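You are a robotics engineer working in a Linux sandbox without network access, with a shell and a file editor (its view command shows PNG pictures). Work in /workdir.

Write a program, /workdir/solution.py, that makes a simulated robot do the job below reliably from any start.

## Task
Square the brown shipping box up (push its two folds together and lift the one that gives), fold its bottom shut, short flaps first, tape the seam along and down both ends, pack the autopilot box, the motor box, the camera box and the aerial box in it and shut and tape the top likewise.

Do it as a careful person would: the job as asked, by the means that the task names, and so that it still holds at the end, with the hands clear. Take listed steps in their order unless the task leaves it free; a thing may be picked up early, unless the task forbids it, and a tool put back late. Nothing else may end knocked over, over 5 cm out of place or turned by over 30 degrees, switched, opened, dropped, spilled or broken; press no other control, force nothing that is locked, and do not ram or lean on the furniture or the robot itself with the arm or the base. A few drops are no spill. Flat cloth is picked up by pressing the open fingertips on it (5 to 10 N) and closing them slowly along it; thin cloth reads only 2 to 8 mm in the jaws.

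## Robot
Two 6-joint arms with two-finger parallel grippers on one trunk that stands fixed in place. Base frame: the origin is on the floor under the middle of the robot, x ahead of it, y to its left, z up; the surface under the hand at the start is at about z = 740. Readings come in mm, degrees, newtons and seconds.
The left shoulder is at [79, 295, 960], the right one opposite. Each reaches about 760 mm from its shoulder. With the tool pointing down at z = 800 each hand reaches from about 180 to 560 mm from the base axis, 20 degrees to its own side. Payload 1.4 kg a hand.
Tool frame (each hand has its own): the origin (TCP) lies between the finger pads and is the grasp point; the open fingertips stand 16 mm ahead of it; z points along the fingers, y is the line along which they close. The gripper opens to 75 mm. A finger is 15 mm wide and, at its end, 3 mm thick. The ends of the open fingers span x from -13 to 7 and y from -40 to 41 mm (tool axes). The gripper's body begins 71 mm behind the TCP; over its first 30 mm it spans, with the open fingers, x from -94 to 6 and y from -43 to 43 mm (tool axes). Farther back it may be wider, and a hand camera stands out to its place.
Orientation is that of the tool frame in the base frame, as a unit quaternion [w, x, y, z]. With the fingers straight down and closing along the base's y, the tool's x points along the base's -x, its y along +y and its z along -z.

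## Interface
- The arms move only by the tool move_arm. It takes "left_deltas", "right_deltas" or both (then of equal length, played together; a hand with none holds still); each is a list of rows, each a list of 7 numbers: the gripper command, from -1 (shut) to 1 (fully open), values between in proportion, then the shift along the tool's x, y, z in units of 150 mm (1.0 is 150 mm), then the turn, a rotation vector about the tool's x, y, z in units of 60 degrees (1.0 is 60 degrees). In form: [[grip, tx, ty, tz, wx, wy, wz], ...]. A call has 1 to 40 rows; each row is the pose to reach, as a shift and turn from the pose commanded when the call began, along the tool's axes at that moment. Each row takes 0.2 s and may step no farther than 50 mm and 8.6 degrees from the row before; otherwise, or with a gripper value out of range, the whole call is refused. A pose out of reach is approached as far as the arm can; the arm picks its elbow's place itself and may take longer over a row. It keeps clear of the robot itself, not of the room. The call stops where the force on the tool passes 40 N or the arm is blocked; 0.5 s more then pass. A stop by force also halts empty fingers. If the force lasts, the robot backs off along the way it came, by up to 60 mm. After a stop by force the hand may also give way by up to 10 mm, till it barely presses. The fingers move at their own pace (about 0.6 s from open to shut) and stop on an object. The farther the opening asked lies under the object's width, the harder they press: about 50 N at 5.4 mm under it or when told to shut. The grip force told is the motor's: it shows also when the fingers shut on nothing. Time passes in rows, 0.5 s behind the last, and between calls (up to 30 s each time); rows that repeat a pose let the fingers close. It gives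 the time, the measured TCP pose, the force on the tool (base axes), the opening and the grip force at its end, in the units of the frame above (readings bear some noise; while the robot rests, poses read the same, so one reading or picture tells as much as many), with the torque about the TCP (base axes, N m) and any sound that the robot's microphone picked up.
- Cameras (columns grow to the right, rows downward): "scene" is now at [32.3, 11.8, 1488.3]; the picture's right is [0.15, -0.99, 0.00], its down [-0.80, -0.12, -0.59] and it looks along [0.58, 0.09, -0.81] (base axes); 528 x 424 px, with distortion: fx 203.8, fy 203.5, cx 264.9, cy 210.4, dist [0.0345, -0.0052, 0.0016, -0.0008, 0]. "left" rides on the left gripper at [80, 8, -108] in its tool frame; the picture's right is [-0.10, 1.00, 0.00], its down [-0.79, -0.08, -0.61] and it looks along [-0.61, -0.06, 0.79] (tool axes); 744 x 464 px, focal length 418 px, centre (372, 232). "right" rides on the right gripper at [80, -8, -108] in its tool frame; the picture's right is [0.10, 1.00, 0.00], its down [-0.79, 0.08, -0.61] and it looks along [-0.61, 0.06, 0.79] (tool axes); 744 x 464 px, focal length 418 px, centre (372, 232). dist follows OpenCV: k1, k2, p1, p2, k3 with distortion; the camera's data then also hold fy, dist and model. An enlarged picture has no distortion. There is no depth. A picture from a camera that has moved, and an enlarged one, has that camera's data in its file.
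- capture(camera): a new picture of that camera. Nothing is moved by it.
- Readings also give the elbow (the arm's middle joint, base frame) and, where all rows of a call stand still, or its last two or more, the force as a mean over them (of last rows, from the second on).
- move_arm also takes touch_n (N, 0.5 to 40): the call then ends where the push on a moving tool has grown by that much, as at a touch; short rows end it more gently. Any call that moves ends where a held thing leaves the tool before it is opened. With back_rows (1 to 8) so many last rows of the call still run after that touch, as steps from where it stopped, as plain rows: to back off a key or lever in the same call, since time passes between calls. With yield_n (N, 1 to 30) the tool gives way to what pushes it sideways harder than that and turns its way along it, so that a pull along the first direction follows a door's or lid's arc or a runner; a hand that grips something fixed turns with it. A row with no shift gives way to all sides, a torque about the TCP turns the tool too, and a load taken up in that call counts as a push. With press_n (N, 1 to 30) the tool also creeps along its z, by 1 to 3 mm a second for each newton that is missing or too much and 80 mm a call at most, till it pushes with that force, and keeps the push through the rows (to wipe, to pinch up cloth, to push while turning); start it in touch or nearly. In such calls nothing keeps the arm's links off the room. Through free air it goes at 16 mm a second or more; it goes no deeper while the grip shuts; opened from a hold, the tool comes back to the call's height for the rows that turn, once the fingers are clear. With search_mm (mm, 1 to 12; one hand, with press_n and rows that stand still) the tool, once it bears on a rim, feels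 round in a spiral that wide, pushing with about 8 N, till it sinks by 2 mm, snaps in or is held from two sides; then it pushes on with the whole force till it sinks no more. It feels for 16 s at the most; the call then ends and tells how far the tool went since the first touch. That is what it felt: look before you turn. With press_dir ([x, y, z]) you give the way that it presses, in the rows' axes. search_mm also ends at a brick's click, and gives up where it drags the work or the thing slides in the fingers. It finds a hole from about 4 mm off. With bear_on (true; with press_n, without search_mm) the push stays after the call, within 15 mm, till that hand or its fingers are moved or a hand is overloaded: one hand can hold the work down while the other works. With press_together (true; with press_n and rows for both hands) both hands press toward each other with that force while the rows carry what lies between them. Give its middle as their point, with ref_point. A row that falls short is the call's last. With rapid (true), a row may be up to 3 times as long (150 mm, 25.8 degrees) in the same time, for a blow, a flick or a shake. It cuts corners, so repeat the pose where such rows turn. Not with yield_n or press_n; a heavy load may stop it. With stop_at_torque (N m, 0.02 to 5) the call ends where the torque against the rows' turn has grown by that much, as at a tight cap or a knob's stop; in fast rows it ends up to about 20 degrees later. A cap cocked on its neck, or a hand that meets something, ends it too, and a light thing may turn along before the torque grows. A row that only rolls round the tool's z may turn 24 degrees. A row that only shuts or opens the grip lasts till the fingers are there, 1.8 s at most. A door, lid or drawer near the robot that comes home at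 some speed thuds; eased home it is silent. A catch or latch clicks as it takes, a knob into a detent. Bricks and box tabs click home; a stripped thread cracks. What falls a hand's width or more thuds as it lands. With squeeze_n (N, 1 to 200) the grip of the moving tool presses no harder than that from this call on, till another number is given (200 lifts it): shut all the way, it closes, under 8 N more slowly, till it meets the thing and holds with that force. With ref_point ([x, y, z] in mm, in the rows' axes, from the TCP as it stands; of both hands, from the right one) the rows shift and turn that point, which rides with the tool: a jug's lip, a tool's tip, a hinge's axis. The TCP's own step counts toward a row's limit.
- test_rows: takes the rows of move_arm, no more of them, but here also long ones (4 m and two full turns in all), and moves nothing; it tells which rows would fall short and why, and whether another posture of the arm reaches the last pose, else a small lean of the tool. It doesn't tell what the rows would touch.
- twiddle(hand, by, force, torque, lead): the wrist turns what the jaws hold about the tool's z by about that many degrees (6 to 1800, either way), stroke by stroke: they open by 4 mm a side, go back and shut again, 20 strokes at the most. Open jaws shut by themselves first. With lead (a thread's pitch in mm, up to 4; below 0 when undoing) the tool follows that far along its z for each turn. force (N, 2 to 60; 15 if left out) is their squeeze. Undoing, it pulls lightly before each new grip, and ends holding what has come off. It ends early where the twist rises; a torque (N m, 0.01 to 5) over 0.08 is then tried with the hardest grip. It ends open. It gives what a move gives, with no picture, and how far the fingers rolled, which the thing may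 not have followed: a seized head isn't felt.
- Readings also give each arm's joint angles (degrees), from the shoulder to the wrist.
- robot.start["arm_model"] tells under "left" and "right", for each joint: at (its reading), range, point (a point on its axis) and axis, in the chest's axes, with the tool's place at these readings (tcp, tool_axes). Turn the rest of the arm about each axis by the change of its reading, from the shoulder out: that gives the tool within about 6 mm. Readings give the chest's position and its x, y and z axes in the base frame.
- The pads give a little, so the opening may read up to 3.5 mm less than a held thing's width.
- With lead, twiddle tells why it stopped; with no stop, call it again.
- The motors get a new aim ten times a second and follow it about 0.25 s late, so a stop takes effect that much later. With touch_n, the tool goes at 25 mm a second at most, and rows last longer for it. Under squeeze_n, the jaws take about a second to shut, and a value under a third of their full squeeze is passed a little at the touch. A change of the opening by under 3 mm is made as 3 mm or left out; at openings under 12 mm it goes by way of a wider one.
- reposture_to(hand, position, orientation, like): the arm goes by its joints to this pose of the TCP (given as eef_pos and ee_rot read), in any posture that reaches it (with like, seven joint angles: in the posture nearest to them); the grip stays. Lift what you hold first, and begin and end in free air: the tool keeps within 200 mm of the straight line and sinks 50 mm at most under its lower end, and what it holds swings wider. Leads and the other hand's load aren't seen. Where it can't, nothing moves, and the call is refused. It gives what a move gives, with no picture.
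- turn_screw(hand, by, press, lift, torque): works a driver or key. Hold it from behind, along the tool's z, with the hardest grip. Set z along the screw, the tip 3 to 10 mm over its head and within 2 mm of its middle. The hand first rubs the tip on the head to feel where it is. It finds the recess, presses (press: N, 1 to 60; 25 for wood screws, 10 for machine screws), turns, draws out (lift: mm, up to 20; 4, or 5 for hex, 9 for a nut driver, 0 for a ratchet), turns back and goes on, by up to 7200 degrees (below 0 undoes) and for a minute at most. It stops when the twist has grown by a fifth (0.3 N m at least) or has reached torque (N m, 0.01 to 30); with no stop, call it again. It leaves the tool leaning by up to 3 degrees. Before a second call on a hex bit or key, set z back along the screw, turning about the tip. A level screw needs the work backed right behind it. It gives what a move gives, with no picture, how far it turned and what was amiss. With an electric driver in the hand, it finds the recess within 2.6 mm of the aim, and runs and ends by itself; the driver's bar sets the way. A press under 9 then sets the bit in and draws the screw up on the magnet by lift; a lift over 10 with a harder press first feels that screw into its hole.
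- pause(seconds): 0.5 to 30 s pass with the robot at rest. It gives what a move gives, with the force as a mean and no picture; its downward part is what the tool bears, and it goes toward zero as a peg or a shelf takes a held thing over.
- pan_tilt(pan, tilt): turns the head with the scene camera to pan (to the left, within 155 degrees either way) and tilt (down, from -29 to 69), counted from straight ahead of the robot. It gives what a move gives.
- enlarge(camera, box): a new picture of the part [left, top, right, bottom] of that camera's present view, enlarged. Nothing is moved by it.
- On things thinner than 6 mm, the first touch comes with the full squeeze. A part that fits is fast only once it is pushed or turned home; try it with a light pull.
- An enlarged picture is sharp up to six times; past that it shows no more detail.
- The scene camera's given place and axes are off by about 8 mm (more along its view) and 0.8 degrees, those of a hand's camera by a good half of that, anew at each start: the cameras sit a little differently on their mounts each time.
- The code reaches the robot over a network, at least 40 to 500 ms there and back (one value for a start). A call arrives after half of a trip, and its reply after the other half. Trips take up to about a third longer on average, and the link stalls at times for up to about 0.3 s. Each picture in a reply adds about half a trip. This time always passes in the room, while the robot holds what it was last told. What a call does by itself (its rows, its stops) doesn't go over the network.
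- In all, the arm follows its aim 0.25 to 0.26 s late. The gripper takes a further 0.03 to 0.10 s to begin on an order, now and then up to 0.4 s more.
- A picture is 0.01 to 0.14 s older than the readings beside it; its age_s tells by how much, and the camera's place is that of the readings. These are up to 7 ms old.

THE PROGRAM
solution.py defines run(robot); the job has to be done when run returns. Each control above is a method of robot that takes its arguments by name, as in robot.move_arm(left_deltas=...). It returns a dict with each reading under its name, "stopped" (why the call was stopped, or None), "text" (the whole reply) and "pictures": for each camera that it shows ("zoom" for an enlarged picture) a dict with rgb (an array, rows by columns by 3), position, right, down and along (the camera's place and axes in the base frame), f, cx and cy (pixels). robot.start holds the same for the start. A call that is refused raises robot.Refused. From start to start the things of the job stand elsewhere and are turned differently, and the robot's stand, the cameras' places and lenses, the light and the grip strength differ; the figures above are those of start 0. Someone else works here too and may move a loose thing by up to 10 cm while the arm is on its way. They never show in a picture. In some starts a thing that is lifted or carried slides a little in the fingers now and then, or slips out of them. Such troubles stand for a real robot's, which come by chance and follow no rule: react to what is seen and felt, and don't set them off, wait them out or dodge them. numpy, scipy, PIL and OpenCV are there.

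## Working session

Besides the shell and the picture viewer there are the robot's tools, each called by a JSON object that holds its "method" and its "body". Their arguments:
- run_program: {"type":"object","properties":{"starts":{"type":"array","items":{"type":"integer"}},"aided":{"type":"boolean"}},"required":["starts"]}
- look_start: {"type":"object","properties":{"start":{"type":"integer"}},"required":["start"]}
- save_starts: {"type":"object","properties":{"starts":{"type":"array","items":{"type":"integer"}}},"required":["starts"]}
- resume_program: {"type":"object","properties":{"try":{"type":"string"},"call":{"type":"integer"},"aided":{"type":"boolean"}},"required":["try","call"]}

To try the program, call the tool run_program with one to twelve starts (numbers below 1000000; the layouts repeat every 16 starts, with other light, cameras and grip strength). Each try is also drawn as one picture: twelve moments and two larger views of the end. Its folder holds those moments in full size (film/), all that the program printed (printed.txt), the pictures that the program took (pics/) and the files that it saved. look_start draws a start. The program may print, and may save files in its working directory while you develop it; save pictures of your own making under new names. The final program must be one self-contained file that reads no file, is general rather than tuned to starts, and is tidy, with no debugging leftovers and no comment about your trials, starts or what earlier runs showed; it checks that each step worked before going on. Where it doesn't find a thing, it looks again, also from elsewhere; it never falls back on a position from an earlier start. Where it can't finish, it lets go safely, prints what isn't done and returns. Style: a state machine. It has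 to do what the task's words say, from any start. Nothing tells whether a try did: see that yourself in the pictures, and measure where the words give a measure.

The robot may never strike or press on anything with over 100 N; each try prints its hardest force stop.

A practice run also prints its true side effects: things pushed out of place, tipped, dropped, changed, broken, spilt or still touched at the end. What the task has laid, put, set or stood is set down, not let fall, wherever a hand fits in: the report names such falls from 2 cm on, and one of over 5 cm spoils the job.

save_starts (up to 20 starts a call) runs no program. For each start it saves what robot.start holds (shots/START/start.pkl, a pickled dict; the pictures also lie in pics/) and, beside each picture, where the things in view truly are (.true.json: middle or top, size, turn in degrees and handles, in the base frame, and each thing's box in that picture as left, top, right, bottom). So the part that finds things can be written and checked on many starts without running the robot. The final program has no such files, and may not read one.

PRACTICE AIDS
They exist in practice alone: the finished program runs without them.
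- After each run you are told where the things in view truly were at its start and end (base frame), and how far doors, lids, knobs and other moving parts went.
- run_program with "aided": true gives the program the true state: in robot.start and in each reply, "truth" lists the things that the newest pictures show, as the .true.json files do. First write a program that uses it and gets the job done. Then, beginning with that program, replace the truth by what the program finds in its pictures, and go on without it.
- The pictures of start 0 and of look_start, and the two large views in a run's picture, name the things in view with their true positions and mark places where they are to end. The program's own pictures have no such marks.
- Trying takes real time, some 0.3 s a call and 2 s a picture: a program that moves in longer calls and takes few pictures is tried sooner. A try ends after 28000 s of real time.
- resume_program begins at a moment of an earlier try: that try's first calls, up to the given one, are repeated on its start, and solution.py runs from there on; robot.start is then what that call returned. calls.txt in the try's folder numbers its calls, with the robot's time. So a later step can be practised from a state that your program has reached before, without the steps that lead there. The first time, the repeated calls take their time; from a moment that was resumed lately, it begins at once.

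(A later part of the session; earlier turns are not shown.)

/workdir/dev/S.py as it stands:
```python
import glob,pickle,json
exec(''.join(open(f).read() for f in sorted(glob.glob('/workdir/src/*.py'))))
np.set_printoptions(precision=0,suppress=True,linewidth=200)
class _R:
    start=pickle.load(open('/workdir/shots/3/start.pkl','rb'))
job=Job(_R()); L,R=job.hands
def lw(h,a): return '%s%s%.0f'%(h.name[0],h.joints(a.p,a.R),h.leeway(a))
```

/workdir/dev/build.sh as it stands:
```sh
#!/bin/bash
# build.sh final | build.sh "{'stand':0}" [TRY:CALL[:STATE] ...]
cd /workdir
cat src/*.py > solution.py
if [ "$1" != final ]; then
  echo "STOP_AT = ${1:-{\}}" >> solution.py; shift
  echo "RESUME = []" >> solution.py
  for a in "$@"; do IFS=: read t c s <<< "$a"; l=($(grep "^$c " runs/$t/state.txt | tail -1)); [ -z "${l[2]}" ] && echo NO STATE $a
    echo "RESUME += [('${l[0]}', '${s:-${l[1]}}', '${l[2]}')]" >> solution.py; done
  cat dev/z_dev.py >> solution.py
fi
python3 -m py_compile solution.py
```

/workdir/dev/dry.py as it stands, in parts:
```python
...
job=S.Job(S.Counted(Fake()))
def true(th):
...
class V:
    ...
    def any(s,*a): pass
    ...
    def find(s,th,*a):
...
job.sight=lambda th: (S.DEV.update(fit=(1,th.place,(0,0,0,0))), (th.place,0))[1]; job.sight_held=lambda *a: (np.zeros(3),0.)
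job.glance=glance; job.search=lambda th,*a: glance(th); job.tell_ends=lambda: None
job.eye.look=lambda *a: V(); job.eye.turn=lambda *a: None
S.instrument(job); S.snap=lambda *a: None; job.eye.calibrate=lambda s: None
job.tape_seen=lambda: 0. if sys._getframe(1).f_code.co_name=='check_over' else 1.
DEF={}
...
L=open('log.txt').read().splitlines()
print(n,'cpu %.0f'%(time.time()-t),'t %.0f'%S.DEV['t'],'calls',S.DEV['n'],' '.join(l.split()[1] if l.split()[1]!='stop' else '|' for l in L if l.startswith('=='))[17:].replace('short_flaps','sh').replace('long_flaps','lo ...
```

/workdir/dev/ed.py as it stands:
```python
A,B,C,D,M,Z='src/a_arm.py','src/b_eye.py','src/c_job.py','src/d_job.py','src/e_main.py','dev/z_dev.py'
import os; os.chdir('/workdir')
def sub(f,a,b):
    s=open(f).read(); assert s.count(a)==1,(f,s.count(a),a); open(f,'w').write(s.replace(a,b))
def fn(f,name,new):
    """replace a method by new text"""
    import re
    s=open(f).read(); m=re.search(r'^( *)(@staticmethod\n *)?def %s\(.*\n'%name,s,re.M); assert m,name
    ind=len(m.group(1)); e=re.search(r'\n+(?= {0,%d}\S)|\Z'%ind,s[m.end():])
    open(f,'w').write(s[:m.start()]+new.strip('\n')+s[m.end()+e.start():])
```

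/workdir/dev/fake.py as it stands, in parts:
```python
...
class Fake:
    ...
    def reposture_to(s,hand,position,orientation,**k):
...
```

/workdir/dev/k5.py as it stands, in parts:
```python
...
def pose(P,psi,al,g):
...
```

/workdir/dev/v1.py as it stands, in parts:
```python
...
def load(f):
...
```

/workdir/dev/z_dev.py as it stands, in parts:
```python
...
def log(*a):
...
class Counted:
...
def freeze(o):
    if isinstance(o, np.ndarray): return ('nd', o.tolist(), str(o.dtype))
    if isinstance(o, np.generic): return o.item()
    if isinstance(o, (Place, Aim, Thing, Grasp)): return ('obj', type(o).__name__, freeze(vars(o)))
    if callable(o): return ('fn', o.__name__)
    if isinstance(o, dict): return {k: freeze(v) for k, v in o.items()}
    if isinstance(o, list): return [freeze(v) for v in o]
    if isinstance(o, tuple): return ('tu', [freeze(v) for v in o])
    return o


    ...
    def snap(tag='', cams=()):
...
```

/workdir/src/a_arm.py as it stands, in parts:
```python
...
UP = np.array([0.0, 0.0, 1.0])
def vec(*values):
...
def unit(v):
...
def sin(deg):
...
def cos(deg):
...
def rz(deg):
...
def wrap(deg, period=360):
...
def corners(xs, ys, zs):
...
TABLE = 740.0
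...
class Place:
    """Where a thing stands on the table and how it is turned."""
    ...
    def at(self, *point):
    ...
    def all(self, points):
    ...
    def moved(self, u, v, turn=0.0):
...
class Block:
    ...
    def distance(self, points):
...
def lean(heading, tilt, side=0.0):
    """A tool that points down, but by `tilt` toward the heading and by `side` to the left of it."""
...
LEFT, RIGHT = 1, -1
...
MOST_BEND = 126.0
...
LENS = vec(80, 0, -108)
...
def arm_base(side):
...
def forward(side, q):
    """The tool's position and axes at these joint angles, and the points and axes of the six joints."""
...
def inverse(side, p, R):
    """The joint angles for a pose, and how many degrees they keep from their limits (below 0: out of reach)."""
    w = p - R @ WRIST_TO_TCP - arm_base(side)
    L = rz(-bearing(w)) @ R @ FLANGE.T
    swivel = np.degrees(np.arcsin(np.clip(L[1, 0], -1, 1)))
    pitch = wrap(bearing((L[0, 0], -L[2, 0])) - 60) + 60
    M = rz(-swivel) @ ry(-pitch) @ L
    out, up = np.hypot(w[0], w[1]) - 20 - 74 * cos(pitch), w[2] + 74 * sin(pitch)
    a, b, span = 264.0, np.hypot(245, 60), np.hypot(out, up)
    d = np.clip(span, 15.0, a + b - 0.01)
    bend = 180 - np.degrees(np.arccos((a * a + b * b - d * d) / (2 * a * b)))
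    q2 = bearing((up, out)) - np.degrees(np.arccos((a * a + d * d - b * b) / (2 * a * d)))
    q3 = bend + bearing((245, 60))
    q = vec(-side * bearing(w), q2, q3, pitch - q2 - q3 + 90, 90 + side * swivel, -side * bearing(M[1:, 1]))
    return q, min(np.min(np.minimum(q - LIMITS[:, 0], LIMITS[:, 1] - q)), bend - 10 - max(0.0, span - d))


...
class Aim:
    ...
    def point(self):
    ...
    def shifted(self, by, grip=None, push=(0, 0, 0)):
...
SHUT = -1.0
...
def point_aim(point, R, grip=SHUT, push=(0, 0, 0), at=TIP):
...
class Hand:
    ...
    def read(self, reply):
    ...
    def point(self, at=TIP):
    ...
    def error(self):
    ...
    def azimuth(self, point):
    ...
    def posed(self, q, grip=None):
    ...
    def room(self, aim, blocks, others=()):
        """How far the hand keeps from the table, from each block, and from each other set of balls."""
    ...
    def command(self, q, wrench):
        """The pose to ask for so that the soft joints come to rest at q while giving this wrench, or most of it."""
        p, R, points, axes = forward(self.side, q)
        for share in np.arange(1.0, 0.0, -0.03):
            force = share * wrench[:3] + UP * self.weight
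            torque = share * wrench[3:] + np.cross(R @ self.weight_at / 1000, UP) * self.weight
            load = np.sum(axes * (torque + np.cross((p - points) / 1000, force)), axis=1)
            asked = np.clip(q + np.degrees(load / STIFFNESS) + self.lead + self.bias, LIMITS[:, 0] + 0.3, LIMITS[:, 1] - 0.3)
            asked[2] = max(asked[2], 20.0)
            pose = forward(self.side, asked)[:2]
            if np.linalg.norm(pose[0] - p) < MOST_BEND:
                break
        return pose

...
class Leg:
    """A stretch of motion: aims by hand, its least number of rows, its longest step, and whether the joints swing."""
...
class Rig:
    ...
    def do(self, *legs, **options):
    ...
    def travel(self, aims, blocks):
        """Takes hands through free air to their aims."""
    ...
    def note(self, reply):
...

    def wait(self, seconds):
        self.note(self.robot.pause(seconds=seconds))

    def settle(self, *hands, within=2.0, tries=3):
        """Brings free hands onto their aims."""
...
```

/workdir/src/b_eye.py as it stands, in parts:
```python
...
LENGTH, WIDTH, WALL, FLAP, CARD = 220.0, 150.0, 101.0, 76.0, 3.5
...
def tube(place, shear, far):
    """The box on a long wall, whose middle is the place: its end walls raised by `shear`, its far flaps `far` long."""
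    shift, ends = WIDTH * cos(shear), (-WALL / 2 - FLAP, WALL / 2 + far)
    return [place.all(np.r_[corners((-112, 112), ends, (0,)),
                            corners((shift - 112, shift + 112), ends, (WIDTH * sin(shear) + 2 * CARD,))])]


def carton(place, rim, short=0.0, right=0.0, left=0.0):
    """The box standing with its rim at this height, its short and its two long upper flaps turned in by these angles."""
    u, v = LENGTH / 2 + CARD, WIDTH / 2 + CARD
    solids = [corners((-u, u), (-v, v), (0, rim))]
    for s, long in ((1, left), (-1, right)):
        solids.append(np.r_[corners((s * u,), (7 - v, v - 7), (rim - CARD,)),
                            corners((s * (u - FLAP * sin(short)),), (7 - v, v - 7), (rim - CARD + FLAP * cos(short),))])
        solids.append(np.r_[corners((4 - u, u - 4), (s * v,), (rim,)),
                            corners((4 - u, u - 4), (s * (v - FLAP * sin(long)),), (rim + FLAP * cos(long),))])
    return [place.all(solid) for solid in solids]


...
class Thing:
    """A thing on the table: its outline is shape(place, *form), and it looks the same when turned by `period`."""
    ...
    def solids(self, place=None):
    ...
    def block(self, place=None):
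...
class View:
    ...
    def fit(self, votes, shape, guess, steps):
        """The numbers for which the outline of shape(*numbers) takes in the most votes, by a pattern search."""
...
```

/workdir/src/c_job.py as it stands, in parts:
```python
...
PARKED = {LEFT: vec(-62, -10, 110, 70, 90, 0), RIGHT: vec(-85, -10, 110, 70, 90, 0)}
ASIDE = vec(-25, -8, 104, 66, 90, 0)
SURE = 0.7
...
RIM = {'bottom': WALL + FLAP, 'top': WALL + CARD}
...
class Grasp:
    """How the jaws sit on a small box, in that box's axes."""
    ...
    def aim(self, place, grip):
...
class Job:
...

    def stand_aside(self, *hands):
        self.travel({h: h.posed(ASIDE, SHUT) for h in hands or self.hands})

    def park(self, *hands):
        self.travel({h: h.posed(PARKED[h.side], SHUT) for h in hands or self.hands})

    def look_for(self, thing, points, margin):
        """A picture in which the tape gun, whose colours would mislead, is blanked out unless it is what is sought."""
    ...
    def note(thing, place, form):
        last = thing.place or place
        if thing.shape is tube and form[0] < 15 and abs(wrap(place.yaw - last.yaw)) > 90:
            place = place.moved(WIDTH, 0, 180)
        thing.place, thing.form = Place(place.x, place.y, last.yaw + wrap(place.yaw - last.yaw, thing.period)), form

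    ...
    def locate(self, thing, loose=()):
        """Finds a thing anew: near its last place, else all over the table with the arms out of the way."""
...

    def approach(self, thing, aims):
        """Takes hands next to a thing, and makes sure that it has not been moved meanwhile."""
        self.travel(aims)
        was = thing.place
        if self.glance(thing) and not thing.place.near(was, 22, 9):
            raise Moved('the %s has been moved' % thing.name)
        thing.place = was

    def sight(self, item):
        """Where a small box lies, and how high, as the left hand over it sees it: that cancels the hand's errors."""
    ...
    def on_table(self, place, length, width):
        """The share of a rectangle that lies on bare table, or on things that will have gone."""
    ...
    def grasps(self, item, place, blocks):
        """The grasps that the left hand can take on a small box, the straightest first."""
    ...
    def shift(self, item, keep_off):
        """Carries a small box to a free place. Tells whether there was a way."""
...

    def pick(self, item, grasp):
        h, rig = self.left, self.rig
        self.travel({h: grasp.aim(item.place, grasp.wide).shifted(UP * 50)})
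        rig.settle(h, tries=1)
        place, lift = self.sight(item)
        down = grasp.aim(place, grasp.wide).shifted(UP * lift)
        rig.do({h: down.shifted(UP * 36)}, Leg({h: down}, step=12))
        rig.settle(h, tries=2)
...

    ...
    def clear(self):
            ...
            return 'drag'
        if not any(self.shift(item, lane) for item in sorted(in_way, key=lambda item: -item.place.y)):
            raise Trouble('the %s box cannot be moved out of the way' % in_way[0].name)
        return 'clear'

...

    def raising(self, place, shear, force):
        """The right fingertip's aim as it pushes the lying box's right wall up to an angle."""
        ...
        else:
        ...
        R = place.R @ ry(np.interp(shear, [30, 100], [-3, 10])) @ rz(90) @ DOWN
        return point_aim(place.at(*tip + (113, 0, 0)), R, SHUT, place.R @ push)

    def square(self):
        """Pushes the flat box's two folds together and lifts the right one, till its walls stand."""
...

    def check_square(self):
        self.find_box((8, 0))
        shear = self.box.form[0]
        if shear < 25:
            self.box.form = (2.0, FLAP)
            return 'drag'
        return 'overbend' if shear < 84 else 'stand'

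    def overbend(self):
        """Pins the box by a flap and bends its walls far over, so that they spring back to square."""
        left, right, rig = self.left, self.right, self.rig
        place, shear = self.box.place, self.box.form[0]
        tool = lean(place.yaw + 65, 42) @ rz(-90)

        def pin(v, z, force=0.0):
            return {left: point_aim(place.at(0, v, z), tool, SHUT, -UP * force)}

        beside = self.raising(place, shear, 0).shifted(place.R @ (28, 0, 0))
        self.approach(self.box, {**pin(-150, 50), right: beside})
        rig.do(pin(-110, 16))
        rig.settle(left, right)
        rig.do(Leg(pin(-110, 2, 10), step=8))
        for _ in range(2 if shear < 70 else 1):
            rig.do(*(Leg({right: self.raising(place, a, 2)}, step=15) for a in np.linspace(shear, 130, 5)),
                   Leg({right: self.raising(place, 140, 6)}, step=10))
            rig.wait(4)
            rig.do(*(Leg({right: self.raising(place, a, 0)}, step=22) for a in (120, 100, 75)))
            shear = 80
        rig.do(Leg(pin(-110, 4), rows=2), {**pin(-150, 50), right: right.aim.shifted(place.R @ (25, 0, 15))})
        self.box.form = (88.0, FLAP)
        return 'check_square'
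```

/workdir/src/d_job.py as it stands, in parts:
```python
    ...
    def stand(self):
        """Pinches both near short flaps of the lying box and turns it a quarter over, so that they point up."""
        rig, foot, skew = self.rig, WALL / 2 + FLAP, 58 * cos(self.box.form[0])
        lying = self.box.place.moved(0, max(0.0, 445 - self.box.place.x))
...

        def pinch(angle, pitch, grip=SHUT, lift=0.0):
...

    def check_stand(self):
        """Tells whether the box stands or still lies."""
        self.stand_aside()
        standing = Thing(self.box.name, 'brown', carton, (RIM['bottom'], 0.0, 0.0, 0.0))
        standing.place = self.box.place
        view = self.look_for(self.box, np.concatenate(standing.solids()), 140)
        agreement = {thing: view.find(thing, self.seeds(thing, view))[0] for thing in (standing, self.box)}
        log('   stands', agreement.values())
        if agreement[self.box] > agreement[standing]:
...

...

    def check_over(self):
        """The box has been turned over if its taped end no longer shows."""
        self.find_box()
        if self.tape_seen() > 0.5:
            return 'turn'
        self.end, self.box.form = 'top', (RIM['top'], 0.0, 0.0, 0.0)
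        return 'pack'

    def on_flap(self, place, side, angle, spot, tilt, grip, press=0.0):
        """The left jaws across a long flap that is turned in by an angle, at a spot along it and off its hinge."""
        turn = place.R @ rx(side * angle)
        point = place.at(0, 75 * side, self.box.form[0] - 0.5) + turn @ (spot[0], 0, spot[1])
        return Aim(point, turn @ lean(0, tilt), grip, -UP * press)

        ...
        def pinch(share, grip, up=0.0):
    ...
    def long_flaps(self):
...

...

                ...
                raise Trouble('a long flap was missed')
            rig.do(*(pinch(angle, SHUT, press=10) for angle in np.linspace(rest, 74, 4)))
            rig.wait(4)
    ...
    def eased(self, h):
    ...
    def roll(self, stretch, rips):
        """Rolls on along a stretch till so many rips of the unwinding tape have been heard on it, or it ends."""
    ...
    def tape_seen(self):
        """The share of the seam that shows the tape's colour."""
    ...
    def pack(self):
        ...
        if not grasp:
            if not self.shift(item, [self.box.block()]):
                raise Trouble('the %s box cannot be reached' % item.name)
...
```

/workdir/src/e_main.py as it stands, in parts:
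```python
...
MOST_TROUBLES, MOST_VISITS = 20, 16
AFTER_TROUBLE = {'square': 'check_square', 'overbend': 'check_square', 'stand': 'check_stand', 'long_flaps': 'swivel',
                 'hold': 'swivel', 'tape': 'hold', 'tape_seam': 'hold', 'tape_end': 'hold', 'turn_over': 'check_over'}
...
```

```bash
cd /workdir && python3 - <<'E'
exec(open('/workdir/dev/ed.py').read())
# outlines
sub(B,"""    shift, ends = WIDTH * cos(shear), (-WALL / 2 - FLAP, WALL / 2 + far)
    return [place.all(np.r_[corners((-112, 112), ends, (0,)),
                            corners((shift - 112, shift + 112), ends, (WIDTH * sin(shear) + 2 * CARD,))])]""",
"""    lower = corners((-LENGTH / 2, LENGTH / 2), (2 - WALL / 2 - FLAP, WALL / 2 + far - 2), (1,))
    return [place.all(np.r_[lower, lower + (WIDTH * cos(shear), 0, WIDTH * sin(shear) + CARD)])]""")
sub(B,"""    u, v = LENGTH / 2 + CARD, WIDTH / 2 + CARD
""","""    u, v, flap = LENGTH / 2, WIDTH / 2, FLAP - 2
""")
sub(B,"""        solids.append(np.r_[corners((s * u,), (7 - v, v - 7), (rim - CARD,)),
                            corners((s * (u - FLAP * sin(short)),), (7 - v, v - 7), (rim - CARD + FLAP * cos(short),))])
        solids.append(np.r_[corners((4 - u, u - 4), (s * v,), (rim,)),
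                            corners((4 - u, u - 4), (s * (v - FLAP * sin(long)),), (rim + FLAP * cos(long),))])""",
"""        solids.append(np.r_[corners((s * u,), (4 - v, v - 4), (rim - CARD,)),
                            corners((s * (u - flap * sin(short)),), (4 - v, v - 4), (rim - CARD + flap * cos(short),))])
        solids.append(np.r_[corners((4 - u, u - 4), (s * v,), (rim,)),
                            corners((4 - u, u - 4), (s * (v - flap * sin(long)),), (rim + flap * cos(long),))])""")
# reach margin
sub(A,"""bend - 10 - max(0.0, span - d))""","""(a + b - 2 - span) / 5)""")
sub(A,'''    """The joint angles for a pose, and how many degrees they keep from their limits (below 0: out of reach)."""''',
 '''    """The joint angles for a pose, and their margin in degrees, 5 mm of stretch counting as one (below 0: out of reach)."""''')
fn(A,'leeway','''
def plate_room(side, q):
    """How far the wrist and its camera keep from the plate that carries the arms."""
    p, R, joints, _ = forward(side, q)
    parts = [(p + R @ LENS, 32), (joints[3], 42), (joints[4], 42)]
    return min(np.hypot(max(c[0] - 165, 0), max(c[2] - 835, 0)) - r for c, r in parts)


def leeway(side, p, R):
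    """The margin of a pose to the joints' limits and to the plate (below 0: unusable)."""
    q, margin = inverse(side, p, R)
    return min(margin, plate_room(side, q))
''')
sub(A,"""            if np.linalg.norm(pose[0] - p) < MOST_BEND:
""","""            if np.linalg.norm(pose[0] - p) < MOST_BEND and plate_room(self.side, asked) > min(plate_room(self.side, q) - 6, 16):
""")
sub(A,"""    def wait(self, seconds):""","""    def resync(self, h):
        \"\"\"Sends a free hand to its aim by an absolute order if it is far off: a stop leaves its command unknown.\"\"\"
        if np.linalg.norm(h.error()) > 7 or Rot.from_matrix(h.rot.T @ h.aim.R).magnitude() > np.radians(1.8):
            h.sent, h.bias = (h.aim.p - h.offset, h.aim.R), np.zeros(6)
            self.note(self.robot.reposture_to(hand=h.name, position=h.sent[0].tolist(), like=np.insert(h.q, 2, 0).tolist(),
                                              orientation=np.roll(Rot.from_matrix(h.aim.R).as_quat(), 1).tolist()))

    def wait(self, seconds):""")
sub(C,"""    def stand_aside(self, *hands):
        self.travel({h: h.posed(ASIDE, SHUT) for h in hands or self.hands})

    def park(self, *hands):
        self.travel({h: h.posed(PARKED[h.side], SHUT) for h in hands or self.hands})
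""","""    def withdraw(self, hands, postures):
        self.travel({h: h.posed(postures[h.side], SHUT) for h in hands})
        for h in hands:
            self.rig.resync(h)

    def stand_aside(self, *hands):
        self.withdraw(hands or self.hands, ASIDE)

    def park(self, *hands):
        self.withdraw(hands or self.hands, PARKED)
""")
sub(C,"ASIDE = vec(-25, -8, 104, 66, 90, 0)","ASIDE = {LEFT: vec(-25, -8, 104, 66, 90, 0), RIGHT: vec(-25, -8, 104, 66, 90, 0)}")
sub(C,"""        if thing.shape is tube and form[0] < 15 and abs(wrap(place.yaw - last.yaw)) > 90:
            place = place.moved(WIDTH, 0, 180)
""","""        if thing.shape is tube and form[1] == FLAP:
            if abs(wrap(place.yaw - last.yaw)) > 90:
                place, form = place.moved(0, 0, 180), (180 - form[0], FLAP)
            if form[0] > 135:
                place, form = place.moved(WIDTH * cos(form[0]), 0), (180 - form[0], FLAP)
""")
sub(C,"""    def approach(self, thing, aims):""","""    def recognise(self, *outlines):
        \"\"\"Gives the shipping box that of these outlines (shape, form) which suits it best, and finds its place.\"\"\"
        self.stand_aside()
        view, fits = self.look_for(self.box, np.concatenate(self.box.solids()), 150), []
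        for shape, form in outlines:
            box = Thing(self.box.name, 'brown', shape, form, 360 if shape is tube else 180)
            box.place = self.box.place
            seeds = [seed for seed in self.seeds(box, view) if abs(wrap(seed.yaw - box.place.yaw)) < 50]
            fits.append((view.find(box, seeds + [box.place]), box))
        log('   outlines', [round(f[0][0], 2) for f in fits])
        fit, self.box = max(fits, key=lambda pair: pair[0][0])
        self.note(self.box, *fit[1:])
        self.locate(self.box, (8, 0) if self.box.shape is tube else ())

    def approach(self, thing, aims):""")
fn(C,'check_square','''
    def check_square(self):
        self.recognise(*((tube, (shear, FLAP)) for shear in (2.0, 25.0, 45.0, 70.0, 90.0)))
        shear = self.box.form[0]
        if shear < 14:
            self.box.form = (2.0, FLAP)
            return 'drag'
        return 'overbend' if shear < 84 else 'stand'
''')
sub(C,"def raising(self, place, shear, force):","def raising(self, place, shear, force, across_box=0.0):")
sub(C,"place.at(*tip + (113, 0, 0))","place.at(*tip + (113, across_box, 0))")
fn(C,'overbend','''
    def overbend(self):
        """Pins the box by a flap and bends its walls far over, so that they spring back to square."""
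        left, right, rig = self.left, self.right, self.rig
        place, shear = self.box.place, self.box.form[0]
        tool = lean(place.yaw + 65, 42) @ rz(-90)

        def pin(v, z, force=0.0):
            return {left: point_aim(place.at(0, v, z), tool, SHUT, -UP * force)}

        def push(angle, force, step):
            return Leg({right: self.raising(place, angle, force, -25)}, step=step)

        self.approach(self.box, {**pin(-140, 50), right: push(shear, 0, 0).aims[right].shifted(place.R @ (28, 0, 0))})
        rig.do(pin(-88, 18))
        rig.settle(left, right)
        rig.do(Leg(pin(-88, -6, 2), step=8))
        level = left.point()[2] - TABLE
        rig.do(pin(-88, level, 11))
        for _ in range(2 if shear < 70 else 1):
            rig.do(*(push(angle, 2, 15) for angle in np.linspace(shear, 130, 5)), push(140, 6, 10))
            rig.wait(4)
            snap()
            rig.do(*(push(angle, 0, 22) for angle in (120, 100, 75)))
            shear = 80
        rig.do(Leg(pin(-88, level + 3), rows=2), pin(-105, 24),
               {**pin(-150, 50), right: right.aim.shifted(place.R @ (25, 0, 15))})
        self.box.form = (88.0, FLAP)
        return 'check_square'
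''')
sub(D,"rig, foot, skew = self.rig, WALL / 2 + FLAP, 58 * cos(self.box.form[0])","rig, foot, skew = self.rig, WALL / 2 + self.box.form[1], 58 * cos(self.box.form[0])")
fn(D,'check_stand','''
    def check_stand(self):
        """Tells whether the box stands or still lies."""
        self.recognise((carton, (RIM[self.end], 0.0, 0.0, 0.0)), (tube, self.box.form))
        if self.box.shape is tube:
            return 'check_square' if self.end == 'bottom' else 'stand'
        return 'short_flaps' if self.end == 'bottom' else 'pack'
''')
fn(D,'check_over','''
    def check_over(self):
        """The box has been turned over if it stands and its taped end no longer shows."""
        self.box.form = (RIM['bottom'], 90.0, 90.0, 90.0)
        self.recognise((carton, self.box.form), (tube, (90.0, CARD)))
        if self.box.shape is carton and self.tape_seen() > 0.5:
            return 'turn'
        self.end = 'top'
        if self.box.shape is tube:
            return 'stand'
        self.box.form = (RIM['top'], 0.0, 0.0, 0.0)
        return 'pack'
''')
sub(D,"pinch(angle, SHUT, press=10)","pinch(angle, SHUT, press=8)")
sub(Z,"    if callable(o): return","    if isinstance(o, Stretch): return ('fn', next(k for k, v in globals().items() if v is o))\n    if callable(o): return")
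sub('dev/dry.py',"job.glance=glance;","""def recognise(*o):
    job.stand_aside(); st=sys._getframe(1).f_code.co_name
    if st=='check_square': return
    pl=job.box.place; job.box=S.Thing('shipping box','brown',*o[0]); job.box.place=S.Place(455,-25,-90) if st=='check_stand' else pl
job.recognise=recognise
job.glance=glance;""")
E
dev/build.sh "{'!':6}" && (for n in 0 2 4 6 8 10 12 14; do python3 dev/dry.py $n; done > /tmp/d0 2>&1 & for n in 1 3 5 7 9 11 13 15; do python3 dev/dry.py $n; done > /tmp/d1 2>&1; wait; cat /tmp/d0 /tmp/d1 | cut -c1-420)
```

```text
clear: the camera box cannot be moved out of the way
clear: the camera box cannot be moved out of the way
clear: the camera box cannot be moved out of the way
clear: the camera box cannot be moved out of the way
clear: the camera box cannot be moved out of the way
clear: the camera box cannot be moved out of the way
0 cpu 7 t 47 calls 27 clear clear let_go clear let_go clear let_go clear let_go clear let_go clear let_go clear !! Trouble the camera box cannot be moved out of the way [('clear', 1059)]
2 cpu 11 t 755 calls 299 clear clear clear clear clear drag drag square cs overbend cs stand check_stand sh ready_gun ready_gun swivel swivel lo hold tape tape_seam tape_end turn turn turn_over check_over pack pack pack pack pack sh swivel swivel lo hold tape tape_seam tape_end stow_gun stow_gun finish
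4 cpu 9 t 707 calls 283 clear clear clear drag drag square cs overbend cs stand check_stand sh ready_gun ready_gun swivel swivel lo hold tape tape_seam tape_end turn turn turn_over check_over pack pack pack pack pack sh swivel swivel lo hold tape tape_seam tape_end stow_gun stow_gun finish
6 cpu 12 t 758 calls 299 clear clear clear clear clear drag drag square cs overbend cs stand check_stand sh ready_gun ready_gun swivel swivel lo hold tape tape_seam tape_end turn turn turn_over check_over pack pack pack pack pack sh swivel swivel lo hold tape tape_seam tape_end stow_gun stow_gun finish
8 cpu 11 t 725 calls 291 clear clear drag drag square cs overbend cs stand check_stand sh ready_gun ready_gun swivel swivel lo hold tape tape_seam tape_end turn turn turn_over check_over pack pack pack pack pack pack pack sh swivel swivel lo hold tape tape_seam tape_end stow_gun stow_gun finish
10 cpu 9 t 734 calls 294 clear clear clear clear drag drag drag square cs overbend cs stand check_stand sh ready_gun ready_gun swivel swivel lo hold tape tape_seam tape_end turn turn turn_over check_over pack pack pack pack pack sh swivel swivel lo hold tape tape_seam tape_end stow_gun stow_gun finish
12 cpu 8 t 699 calls 283 clear clear drag drag square cs overbend cs stand check_stand sh ready_gun ready_gun swivel swivel lo hold tape tape_seam tape_end turn turn turn_over check_over pack pack pack pack pack pack sh swivel swivel lo hold tape tape_seam tape_end stow_gun stow_gun finish
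14 cpu 12 t 756 calls 299 clear clear clear clear drag drag square cs overbend cs stand check_stand sh ready_gun ready_gun swivel swivel lo hold tape tape_seam tape_end turn turn turn_over check_over pack pack pack pack pack pack sh swivel swivel lo hold tape tape_seam tape_end stow_gun stow_gun finish
1 cpu 11 t 766 calls 302 clear clear clear clear clear drag drag drag square cs overbend cs stand check_stand sh ready_gun ready_gun swivel swivel lo hold tape tape_seam tape_end turn turn turn_over check_over pack pack pack pack pack sh swivel swivel lo hold tape tape_seam tape_end stow_gun stow_gun finish
3 cpu 9 t 748 calls 299 clear clear clear clear drag drag square cs overbend cs stand check_stand sh ready_gun ready_gun swivel swivel lo hold tape tape_seam tape_end turn turn turn_over check_over pack pack pack pack pack pack sh swivel swivel lo hold tape tape_seam tape_end stow_gun stow_gun finish
5 cpu 13 t 731 calls 291 clear clear clear drag drag square cs overbend cs stand check_stand sh ready_gun ready_gun swivel swivel lo hold tape tape_seam tape_end turn turn turn_over check_over pack pack pack pack pack pack sh swivel swivel lo hold tape tape_seam tape_end stow_gun stow_gun finish
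7 cpu 8 t 727 calls 291 clear clear clear clear drag drag square cs overbend cs stand check_stand sh ready_gun ready_gun swivel swivel lo hold tape tape_seam tape_end turn turn turn_over check_over pack pack pack pack pack sh swivel swivel lo hold tape tape_seam tape_end stow_gun stow_gun finish
9 cpu 12 t 756 calls 299 clear clear clear clear clear drag drag square cs overbend cs stand check_stand sh ready_gun ready_gun swivel swivel lo hold tape tape_seam tape_end turn turn turn_over check_over pack pack pack pack pack sh swivel swivel lo hold tape tape_seam tape_end stow_gun stow_gun finish
11 cpu 11 t 748 calls 299 clear clear clear clear clear drag drag square cs overbend cs stand check_stand sh ready_gun ready_gun swivel swivel lo hold tape tape_seam tape_end turn turn turn_over check_over pack pack pack pack pack sh swivel swivel lo hold tape tape_seam tape_end stow_gun stow_gun finish
clear: the motor box cannot be moved out of the way
clear: the motor box cannot be moved out of the way
clear: the motor box cannot be moved out of the way
clear: the motor box cannot be moved out of the way
clear: the motor box cannot be moved out of the way
clear: the motor box cannot be moved out of the way
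13 cpu 7 t 68 calls 35 clear clear clear let_go clear let_go clear let_go clear let_go clear let_go clear let_go clear !! Trouble the motor box cannot be moved out of the way [('clear', 1059)]
clear: the camera box cannot be moved out of the way
clear: the camera box cannot be moved out of the way
clear: the camera box cannot be moved out of the way
clear: the camera box cannot be moved out of the way
clear: the camera box cannot be moved out of the way
clear: the camera box cannot be moved out of the way
15 cpu 8 t 49 calls 27 clear clear let_go clear let_go clear let_go clear let_go clear let_go clear let_go clear !! Trouble the camera box cannot be moved out of the way [('clear', 1059)]
```

```bash
cd /workdir && cat > /tmp/t.py <<'E'
exec(open('/workdir/dev/S.py').read())
for n in range(16):
    T={}
    for f in glob.glob(f'/workdir/shots/{n}/pics/*.true.json'): T.update({t['name']:t for t in json.load(open(f))['things']})
    for it in job.loose:
        t=T[it.name+' box']; pl=Place(*t['centre'][:2],t['yaw'])
        out=[]
        for sides,alongs in (((0,8,-8,16,-16),(0,)),((0,8,-8,16,-16),(0,-8)),((0,8,-8,16,-16,24,-24),(0,-8))):
            best=(-99,)
            for o in product((0,180,90,270) if it.form[0]<60 else (0,180),(0,15,-15,30,42,50,55),sides,alongs):
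                g=Grasp(it,*o); d=g.aim(pl,g.wide)
                if (d.p+d.R@LENS)[2]>TABLE+34: best=max(best,(round(L.leeway(d,d.shifted(UP*50)),1),o))
            out.append(best)
        if out[0][0]<7: print(n,it.name,t['centre'][:2],t['yaw'],round(np.linalg.norm((pl.p-arm_base(1))[:2])),*[(float(a),b) for a,b in out])
E
python3 /tmp/t.py
```

```text
0 camera [673.0, 111.0] 44.0 641 (0.3, (0, 42, -16, 0)) (0.8, (0, 42, -16, -8)) (6.2, (0, 42, -24, -8))
11 aerial [611.0, 157.0] -99.0 569 (5.5, (0, 30, 16, 0)) (5.5, (0, 30, 16, 0)) (12.1, (0, 30, 24, 0))
13 motor [742.0, 173.0] -57.0 694 (-2.2, (90, 50, -16, 0)) (-1.1, (90, 50, -16, -8)) (2.5, (90, 50, -24, -8))
15 camera [638.0, 44.0] 52.0 632 (-3.7, (0, 42, -16, 0)) (-3.6, (0, 42, -16, -8)) (2.4, (0, 42, -24, -8))
```

```bash
cd /workdir && python3 - <<'E'
exec(open('/workdir/dev/ed.py').read())
sub(C,"""    def pick(self, item, grasp):""","""    def fetch(self, item):
        \"\"\"Drags a small box under a fingertip to where it can be grasped. Tells whether there was a way.\"\"\"
        h, rig, blocks, top = self.left, self.rig, self.blocks(item), item.form[2]

        def tip(place, share, z, press=0.0, pull=0.0):
            point = place.at(0, 0, top + z) + way * share - 6 * unit(way)
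            return point_aim(point, lean(h.azimuth(point), tilt) @ rz(roll), SHUT, pull * unit(way) - UP * press)

        for length, turn in product((70, 110), (0, 25, -25, 50, -50, 90, -90, 135, -135, 180)):
            way = rz(h.azimuth(item.place.p) + turn) @ (-length, 0, 0)
            path = [Place(*(item.place.p + way * share)[:2], item.place.yaw) for share in (0.25, 0.5, 0.75, 1)]
            outlines = np.concatenate([item.solids(place)[0] for place in path])
            if (all(block.distance(outlines).min() > 6 for block in blocks) and self.on_table(path[-1], 110, 110) > 0.9
                    and next(self.grasps(item, path[-1], blocks), None)):
                for tilt, roll in product((10, 25, 40, 50, 58), (0, -90)):
                    aims = [tip(item.place, share, z) for share in (0, 1) for z in (0, 40)]
                    if h.leeway(*aims) > 4 and all(np.all(h.room(aim, blocks) > 8) for aim in aims):
                        self.travel({h: aims[1]})
                        rig.settle(h, tries=1)
                        place, lift = self.sight(item)
                        rig.do(Leg({h: tip(place, 0, lift - 4, 1.5)}, step=10))
                        level = h.point()[2] - TABLE - top
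                        rig.do({h: tip(place, 0, level, 4)}, Leg({h: tip(place, 1, level, 4, 1.5)}, step=12), self.eased(h))
                        rig.do({h: tip(place, 1, 40)})
                        item.place = path[-1]
                        return True
        return False

    def pick(self, item, grasp):""")
sub(C,"""rig.do({h: tip(place, 0, level, 4)}, Leg({h: tip(place, 1, level, 4, 1.5)}, step=12), self.eased(h))
                        rig.do({h: tip(place, 1, 40)})""","""rig.do({h: tip(place, 0, level, 4)}, Leg({h: tip(place, 1, level, 4, 1.5)}, step=12),
                               Leg({h: tip(place, 1, level)}, rows=2), {h: tip(place, 1, 40)})""")
sub(C,"""        if not any(self.shift(item, lane) for item in sorted(in_way, key=lambda item: -item.place.y)):
""","""        in_way.sort(key=lambda item: -item.place.y)
        if not (any(self.shift(item, lane) for item in in_way) or any(self.fetch(item) for item in in_way)):
""")
sub(D,"if not self.shift(item, [self.box.block()]):","if not (self.shift(item, [self.box.block()]) or self.fetch(item)):")
E
dev/build.sh "{'!':6}" && (for n in 0 15; do python3 dev/dry.py $n; done > /tmp/d0 2>&1 & for n in 13; do python3 dev/dry.py $n; done > /tmp/d1 2>&1; wait; cat /tmp/d0 /tmp/d1 | cut -c1-420; grep -h fetch /tmp/dry{0,13,15}/log.txt)
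```

```text
0 cpu 10 t 741 calls 295 clear clear clear clear drag drag square cs overbend cs stand check_stand sh ready_gun ready_gun swivel swivel lo hold tape tape_seam tape_end turn turn turn_over check_over pack pack pack pack pack pack sh swivel swivel lo hold tape tape_seam tape_end stow_gun stow_gun finish
15 cpu 10 t 744 calls 295 clear clear clear clear drag drag square cs overbend cs stand check_stand sh ready_gun ready_gun swivel swivel lo hold tape tape_seam tape_end turn turn turn_over check_over pack pack pack pack pack pack sh swivel swivel lo hold tape tape_seam tape_end stow_gun stow_gun finish
13 cpu 10 t 738 calls 295 clear clear clear clear drag drag square cs overbend cs stand check_stand sh ready_gun ready_gun swivel swivel lo hold tape tape_seam tape_end turn turn turn_over check_over pack pack pack pack pack pack sh swivel swivel lo hold tape tape_seam tape_end stow_gun stow_gun finish
 .fetch:1038 #16 t40 L[679 109 815] e[0 0 0] r0 F[0 0 -1] w0 !rip 
 .fetch:1041 #17 t41 L[679 109 771] e[0 0 0] r0 F[0 0 -1] w0 !rip 
 .fetch:1043 #18 t44 L[612 130 815] e[0 0 0] r0 F[0 0 -1] w0 !rip 
 .fetch:1038 #24 t60 L[748 172 820] e[0 0 0] r0 F[0 0 -1] w0 !rip 
 .fetch:1041 #25 t62 L[748 172 776] e[0 0 0] r0 F[0 0 -1] w0 !rip 
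 .fetch:1043 #26 t64 L[679 185 820] e[0 0 0] r0 F[0 0 -1] w0 !rip 
 .fetch:1038 #16 t42 L[643 42 815] e[0 0 0] r0 F[-1 0 0] w0 !rip 
 .fetch:1041 #17 t44 L[643 42 771] e[0 0 0] r0 F[-1 0 0] w0 !rip 
 .fetch:1043 #18 t46 L[579 70 815] e[0 0 0] r0 F[-1 0 0] w0 !rip 
```

{"method": "run_program", "body": {"starts": [0,1,2,3,5,6,7,9,10,12,13,15], "aided": true}}

```text
start 0: the program ran to its end; ended at 368 s after 216 calls; force stops 0; side effects: none; picture: runs/067_start0/film.png
truly, at the start (base frame, mm): brown shipping box middle [480.0, -45.0, 742.0], turned -90.0 degrees; autopilot box middle [521.0, 154.0, 755.0], turned -159.0 degrees; brown shipping box inside top [435.0, -45.0, 818.0], turned -90.0 degrees; motor box middle [712.0, 251.0, 760.0], turned 121.0 degrees; camera box middle [673.0, 111.0, 757.0], turned 44.0 degrees; aerial box middle [602.0, 276.0, 755.0], turned -121.0 degrees; brown shipping box front bottom flap middle [391.0, -45.0, 742.0], turned to 0.0 degrees (shut 90.0, open 0.0); brown shipping box left bottom flap middle [395.0, -10.0, 748.0], turned to 0.0 degrees (shut 90.0, open 0.0); brown shipping box back bottom flap middle [391.0, -195.0, 751.0], turned to 0.0 degrees (shut 90.0, open 0.0); brown shipping box left wall middle [480.0, -10.0, 748.0], turned to 2.0 degrees (shut 90.0, open 0.0); brown shipping box back wall middle [480.0, -195.0, 751.0], turned to 178.0 degrees (shut 90.0, open 0.0); brown shipping box front top flap middle [569.0, -45.0, 742.0], turned to 0.0 degrees (shut 90.0, open 0.0); brown shipping box left top flap middle [565.0, -10.0, 748.0], turned to 0.0 degrees (shut 90.0, open 0.0); brown shipping box back top flap middle [569.0, -195.0, 751.0], turned to 0.0 degrees (shut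 90.0, open 0.0)
truly, at the end (base frame, mm): brown shipping box middle [368.0, -53.0, 866.0], turned -88.0 degrees; autopilot box middle [352.0, 225.0, 755.0], turned 87.0 degrees; brown shipping box inside top [444.0, -50.0, 911.0], turned -88.0 degrees; motor box middle [712.0, 251.0, 760.0], turned 121.0 degrees; camera box middle [361.0, 316.0, 757.0], turned -91.0 degrees; aerial box middle [602.0, 276.0, 755.0], turned -121.0 degrees; brown shipping box right bottom flap middle [448.0, -129.0, 926.0], turned to 70.0 degrees (shut 90.0, open 0.0); brown shipping box left bottom flap middle [440.0, 23.0, 927.0], turned to 68.7 degrees (shut 90.0, open 0.0); brown shipping box right wall middle [448.0, -165.0, 866.0], turned to 87.6 degrees (shut 90.0, open 0.0); brown shipping box front bottom flap middle [368.0, -53.0, 955.0], turned to 1.0 degrees (shut 90.0, open 0.0); brown shipping box left wall middle [441.0, 59.0, 866.0], turned to 87.6 degrees (shut 90.0, open 0.0); brown shipping box back bottom flap middle [521.0, -54.0, 955.0], turned to 0.8 degrees (shut 90.0, open 0.0); brown shipping box back wall middle [521.0, -54.0, 866.0], turned to 92.4 degrees (shut 90.0, open 0.0); brown shipping box right top flap middle [448.0, -165.0, 782.0], turned to -0.1 degrees (shut 90.0, open 0.0); brown shipping box left top flap middle [441.0, 58.0, 782.0], turned to 1.2 degrees (shut 90.0, open 0.0); brown shipping box front top flap middle [370.0, -53.0, 778.0], turned to 3.4 degrees (shut 90.0, open 0.0)
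truly, parts that move: brown shipping box front bottom flap turns from 90 (shut) to 0 (open) degrees: 0 at the start, -0.7 to 10.6 on the way, 1 at the end; brown shipping box left bottom flap turns from 90 (shut) to 0 (open) degrees: 0 at the start, -0.9 to 109.5 on the way, 68.7 at the end; brown shipping box back bottom flap turns from 90 (shut) to 0 (open) degrees: 0 at the start, 0 to 0.8 on the way, 0.8 at the end; brown shipping box left wall turns from 90 (shut) to 0 (open) degrees: 2 at the start, 2 to 135 on the way, 87.6 at the end; brown shipping box back wall turns from 90 (shut) to 0 (open) degrees: 178 at the start, 45 to 178 on the way, 92.4 at the end; brown shipping box front top flap turns from 90 (shut) to 0 (open) degrees: 0 at the start, 0 to 16.3 on the way, 3.4 at the end; brown shipping box left top flap turns from 90 (shut) to 0 (open) degrees: 0 at the start, 0 to 1.5 on the way, 1.2 at the end; brown shipping box back top flap turns from 90 (shut) to 0 (open) degrees: 0 at the start, 0 to 1.7 on the way, 1.2 at the end
short_flaps: a short flap was not creased
short_flaps: a short flap was not creased
short_flaps: a short flap was not creased
short_flaps: a short flap was not creased
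short_flaps: a short flap was not creased
short_flaps: a short flap was not creased

start 1: the program ran to its end; ended at 428 s after 256 calls; force stops 1, the hardest at 40 N; side effects: none; picture: runs/067_start1/film.png
truly, at the start (base frame, mm): autopilot box middle [307.0, 15.0, 755.0], turned -75.0 degrees; brown shipping box inside top [377.0, -313.0, 818.0], turned -1.0 degrees; motor box middle [243.0, -93.0, 760.0], turned -96.0 degrees; camera box middle [407.0, 35.0, 757.0], turned 126.0 degrees; aerial box middle [556.0, 53.0, 755.0], turned -120.0 degrees; brown shipping box left wall middle [343.0, -268.0, 748.0], turned to 2.0 degrees (shut 90.0, open 0.0); brown shipping box left bottom flap middle [341.0, -353.0, 748.0], turned to 0.0 degrees (shut 90.0, open 0.0); brown shipping box left top flap middle [344.0, -183.0, 748.0], turned to 0.0 degrees (shut 90.0, open 0.0); brown shipping box front bottom flap middle [376.0, -357.0, 742.0], turned to 0.0 degrees (shut 90.0, open 0.0); brown shipping box front top flap middle [379.0, -179.0, 742.0], turned to 0.0 degrees (shut 90.0, open 0.0); brown shipping box back wall middle [528.0, -270.0, 751.0], turned to 178.0 degrees (shut 90.0, open 0.0); brown shipping box back bottom flap middle [526.0, -359.0, 751.0], turned to 0.0 degrees (shut 90.0, open 0.0); brown shipping box back top flap middle [529.0, -182.0, 751.0], turned to 0.0 degrees (shut 90.0, open 0.0); red tape gun middle [420.0, -653.0, 769.0], turned -20.0 degrees
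truly, at the end (base frame, mm): brown shipping box middle [374.0, -4.0, 866.0], turned -91.0 degrees; autopilot box middle [449.0, 257.0, 755.0], turned 89.0 degrees; brown shipping box inside top [450.0, -5.0, 911.0], turned -91.0 degrees; motor box middle [270.0, 216.0, 760.0], turned 78.0 degrees; camera box middle [361.0, 253.0, 757.0], turned -89.0 degrees; aerial box middle [281.0, 290.0, 755.0], turned 93.0 degrees; brown shipping box right bottom flap middle [450.0, -85.0, 927.0], turned to 68.2 degrees (shut 90.0, open 0.0); brown shipping box left bottom flap middle [450.0, 66.0, 906.0], turned to 100.8 degrees (shut 90.0, open 0.0); brown shipping box left wall middle [452.0, 104.0, 866.0], turned to 87.5 degrees (shut 90.0, open 0.0); brown shipping box front bottom flap middle [374.0, -4.0, 955.0], turned to 0.2 degrees (shut 90.0, open 0.0); brown shipping box right wall middle [448.0, -120.0, 866.0], turned to 87.5 degrees (shut 90.0, open 0.0); brown shipping box back bottom flap middle [527.0, -13.0, 955.0], turned to 0.7 degrees (shut 90.0, open 0.0); brown shipping box back wall middle [527.0, -13.0, 866.0], turned to 92.5 degrees (shut 90.0, open 0.0); brown shipping box left top flap middle [452.0, 103.0, 782.0], turned to 0.3 degrees (shut 90.0, open 0.0); brown shipping box right top flap middle [448.0, -120.0, 782.0], turned to -0.1 degrees (shut 90.0, open 0.0); brown shipping box front top flap middle [374.0, -4.0, 778.0], turned to 0.8 degrees (shut 90.0, open 0.0)
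truly, parts that move: brown shipping box left wall turns from 90 (shut) to 0 (open) degrees: 2 at the start, 2 to 135 on the way, 87.5 at the end; brown shipping box left bottom flap turns from 90 (shut) to 0 (open) degrees: 0 at the start, 0 to 165.2 on the way, 100.8 at the end; brown shipping box left top flap turns from 90 (shut) to 0 (open) degrees: 0 at the start, 0 to 0.4 on the way, 0.3 at the end; brown shipping box front bottom flap turns from 90 (shut) to 0 (open) degrees: 0 at the start, -1.4 to 4.5 on the way, 0.2 at the end; brown shipping box front top flap turns from 90 (shut) to 0 (open) degrees: 0 at the start, -0.4 to 15.4 on the way, 0.8 at the end; brown shipping box back wall turns from 90 (shut) to 0 (open) degrees: 178 at the start, 45 to 178 on the way, 92.5 at the end; brown shipping box back bottom flap turns from 90 (shut) to 0 (open) degrees: 0 at the start, -2.6 to 1.1 on the way, 0.7 at the end; brown shipping box back top flap turns from 90 (shut) to 0 (open) degrees: 0 at the start, -0.2 to 0.5 on the way, 0.5 at the end
drag: a move was stopped: stopped in row 16 (left hand): the force on the tool passed its limit at 40 N (the readings are from after the stop); the commanded pose is now the measured one
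short_flaps: a short flap was not creased
short_flaps: a short flap was not creased
short_flaps: a short flap was not creased
short_flaps: a short flap was not creased
short_flaps: a short flap was not creased

start 2: the program ran to its end; ended at 456 s after 277 calls; force stops 0; side effects: spares carton on the floor; spares aerial on the floor; spares board on the floor; picture: runs/067_start2/film.png
truly, at the start (base frame, mm): brown shipping box middle [433.0, -257.0, 742.0], turned -90.0 degrees; autopilot box middle [479.0, 141.0, 755.0], turned -3.0 degrees; brown shipping box inside top [389.0, -258.0, 818.0], turned -90.0 degrees; motor box middle [324.0, 155.0, 760.0], turned 19.0 degrees; camera box middle [385.0, -77.0, 757.0], turned 33.0 degrees; aerial box middle [539.0, 46.0, 755.0], turned -146.0 degrees; brown shipping box left bottom flap middle [348.0, -223.0, 748.0], turned to 0.0 degrees (shut 90.0, open 0.0); brown shipping box front bottom flap middle [345.0, -258.0, 742.0], turned to 0.0 degrees (shut 90.0, open 0.0); brown shipping box left wall middle [433.0, -222.0, 748.0], turned to 2.0 degrees (shut 90.0, open 0.0); brown shipping box back bottom flap middle [346.0, -408.0, 751.0], turned to 0.0 degrees (shut 90.0, open 0.0); brown shipping box back wall middle [435.0, -407.0, 751.0], turned to 178.0 degrees (shut 90.0, open 0.0); brown shipping box left top flap middle [518.0, -221.0, 748.0], turned to 0.0 degrees (shut 90.0, open 0.0); brown shipping box front top flap middle [522.0, -257.0, 742.0], turned to 0.0 degrees (shut 90.0, open 0.0); brown shipping box back top flap middle [523.0, -406.0, 751.0], turned to 0.0 degrees (shut 90.0, open 0.0)
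truly, at the end (base frame, mm): brown shipping box middle [341.0, 841.0, 114.0], turned -144.0 degrees; motor box middle [205.0, 283.0, 760.0], turned -48.0 degrees; camera box middle [268.0, 228.0, 757.0], turned -78.0 degrees; aerial box middle [447.0, 226.0, 18.0], turned 78.0 degrees
truly, parts that move: brown shipping box left bottom flap turns from 90 (shut) to 0 (open) degrees: 0 at the start, -1 to 156 on the way, 91.7 at the end; brown shipping box front bottom flap turns from 90 (shut) to 0 (open) degrees: 0 at the start, -2.7 to 13.5 on the way, -2.7 at the end; brown shipping box left wall turns from 90 (shut) to 0 (open) degrees: 2 at the start, 2 to 135 on the way, 87.4 at the end; brown shipping box back bottom flap turns from 90 (shut) to 0 (open) degrees: 0 at the start, -2.6 to 0.6 on the way, 0.5 at the end; brown shipping box back wall turns from 90 (shut) to 0 (open) degrees: 178 at the start, 45 to 178 on the way, 92.6 at the end; brown shipping box left top flap turns from 90 (shut) to 0 (open) degrees: 0 at the start, 0 to 1.5 on the way, 1.5 at the end; brown shipping box front top flap turns from 90 (shut) to 0 (open) degrees: 0 at the start, -0.2 to 9.5 on the way, -0.2 at the end; brown shipping box back top flap turns from 90 (shut) to 0 (open) degrees: 0 at the start, -0.5 to 1.5 on the way, 1.1 at the end
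short_flaps: a short flap was not creased
short_flaps: a short flap was not creased
short_flaps: a short flap was not creased
short_flaps: a short flap was not creased
short_flaps: a short flap was not creased
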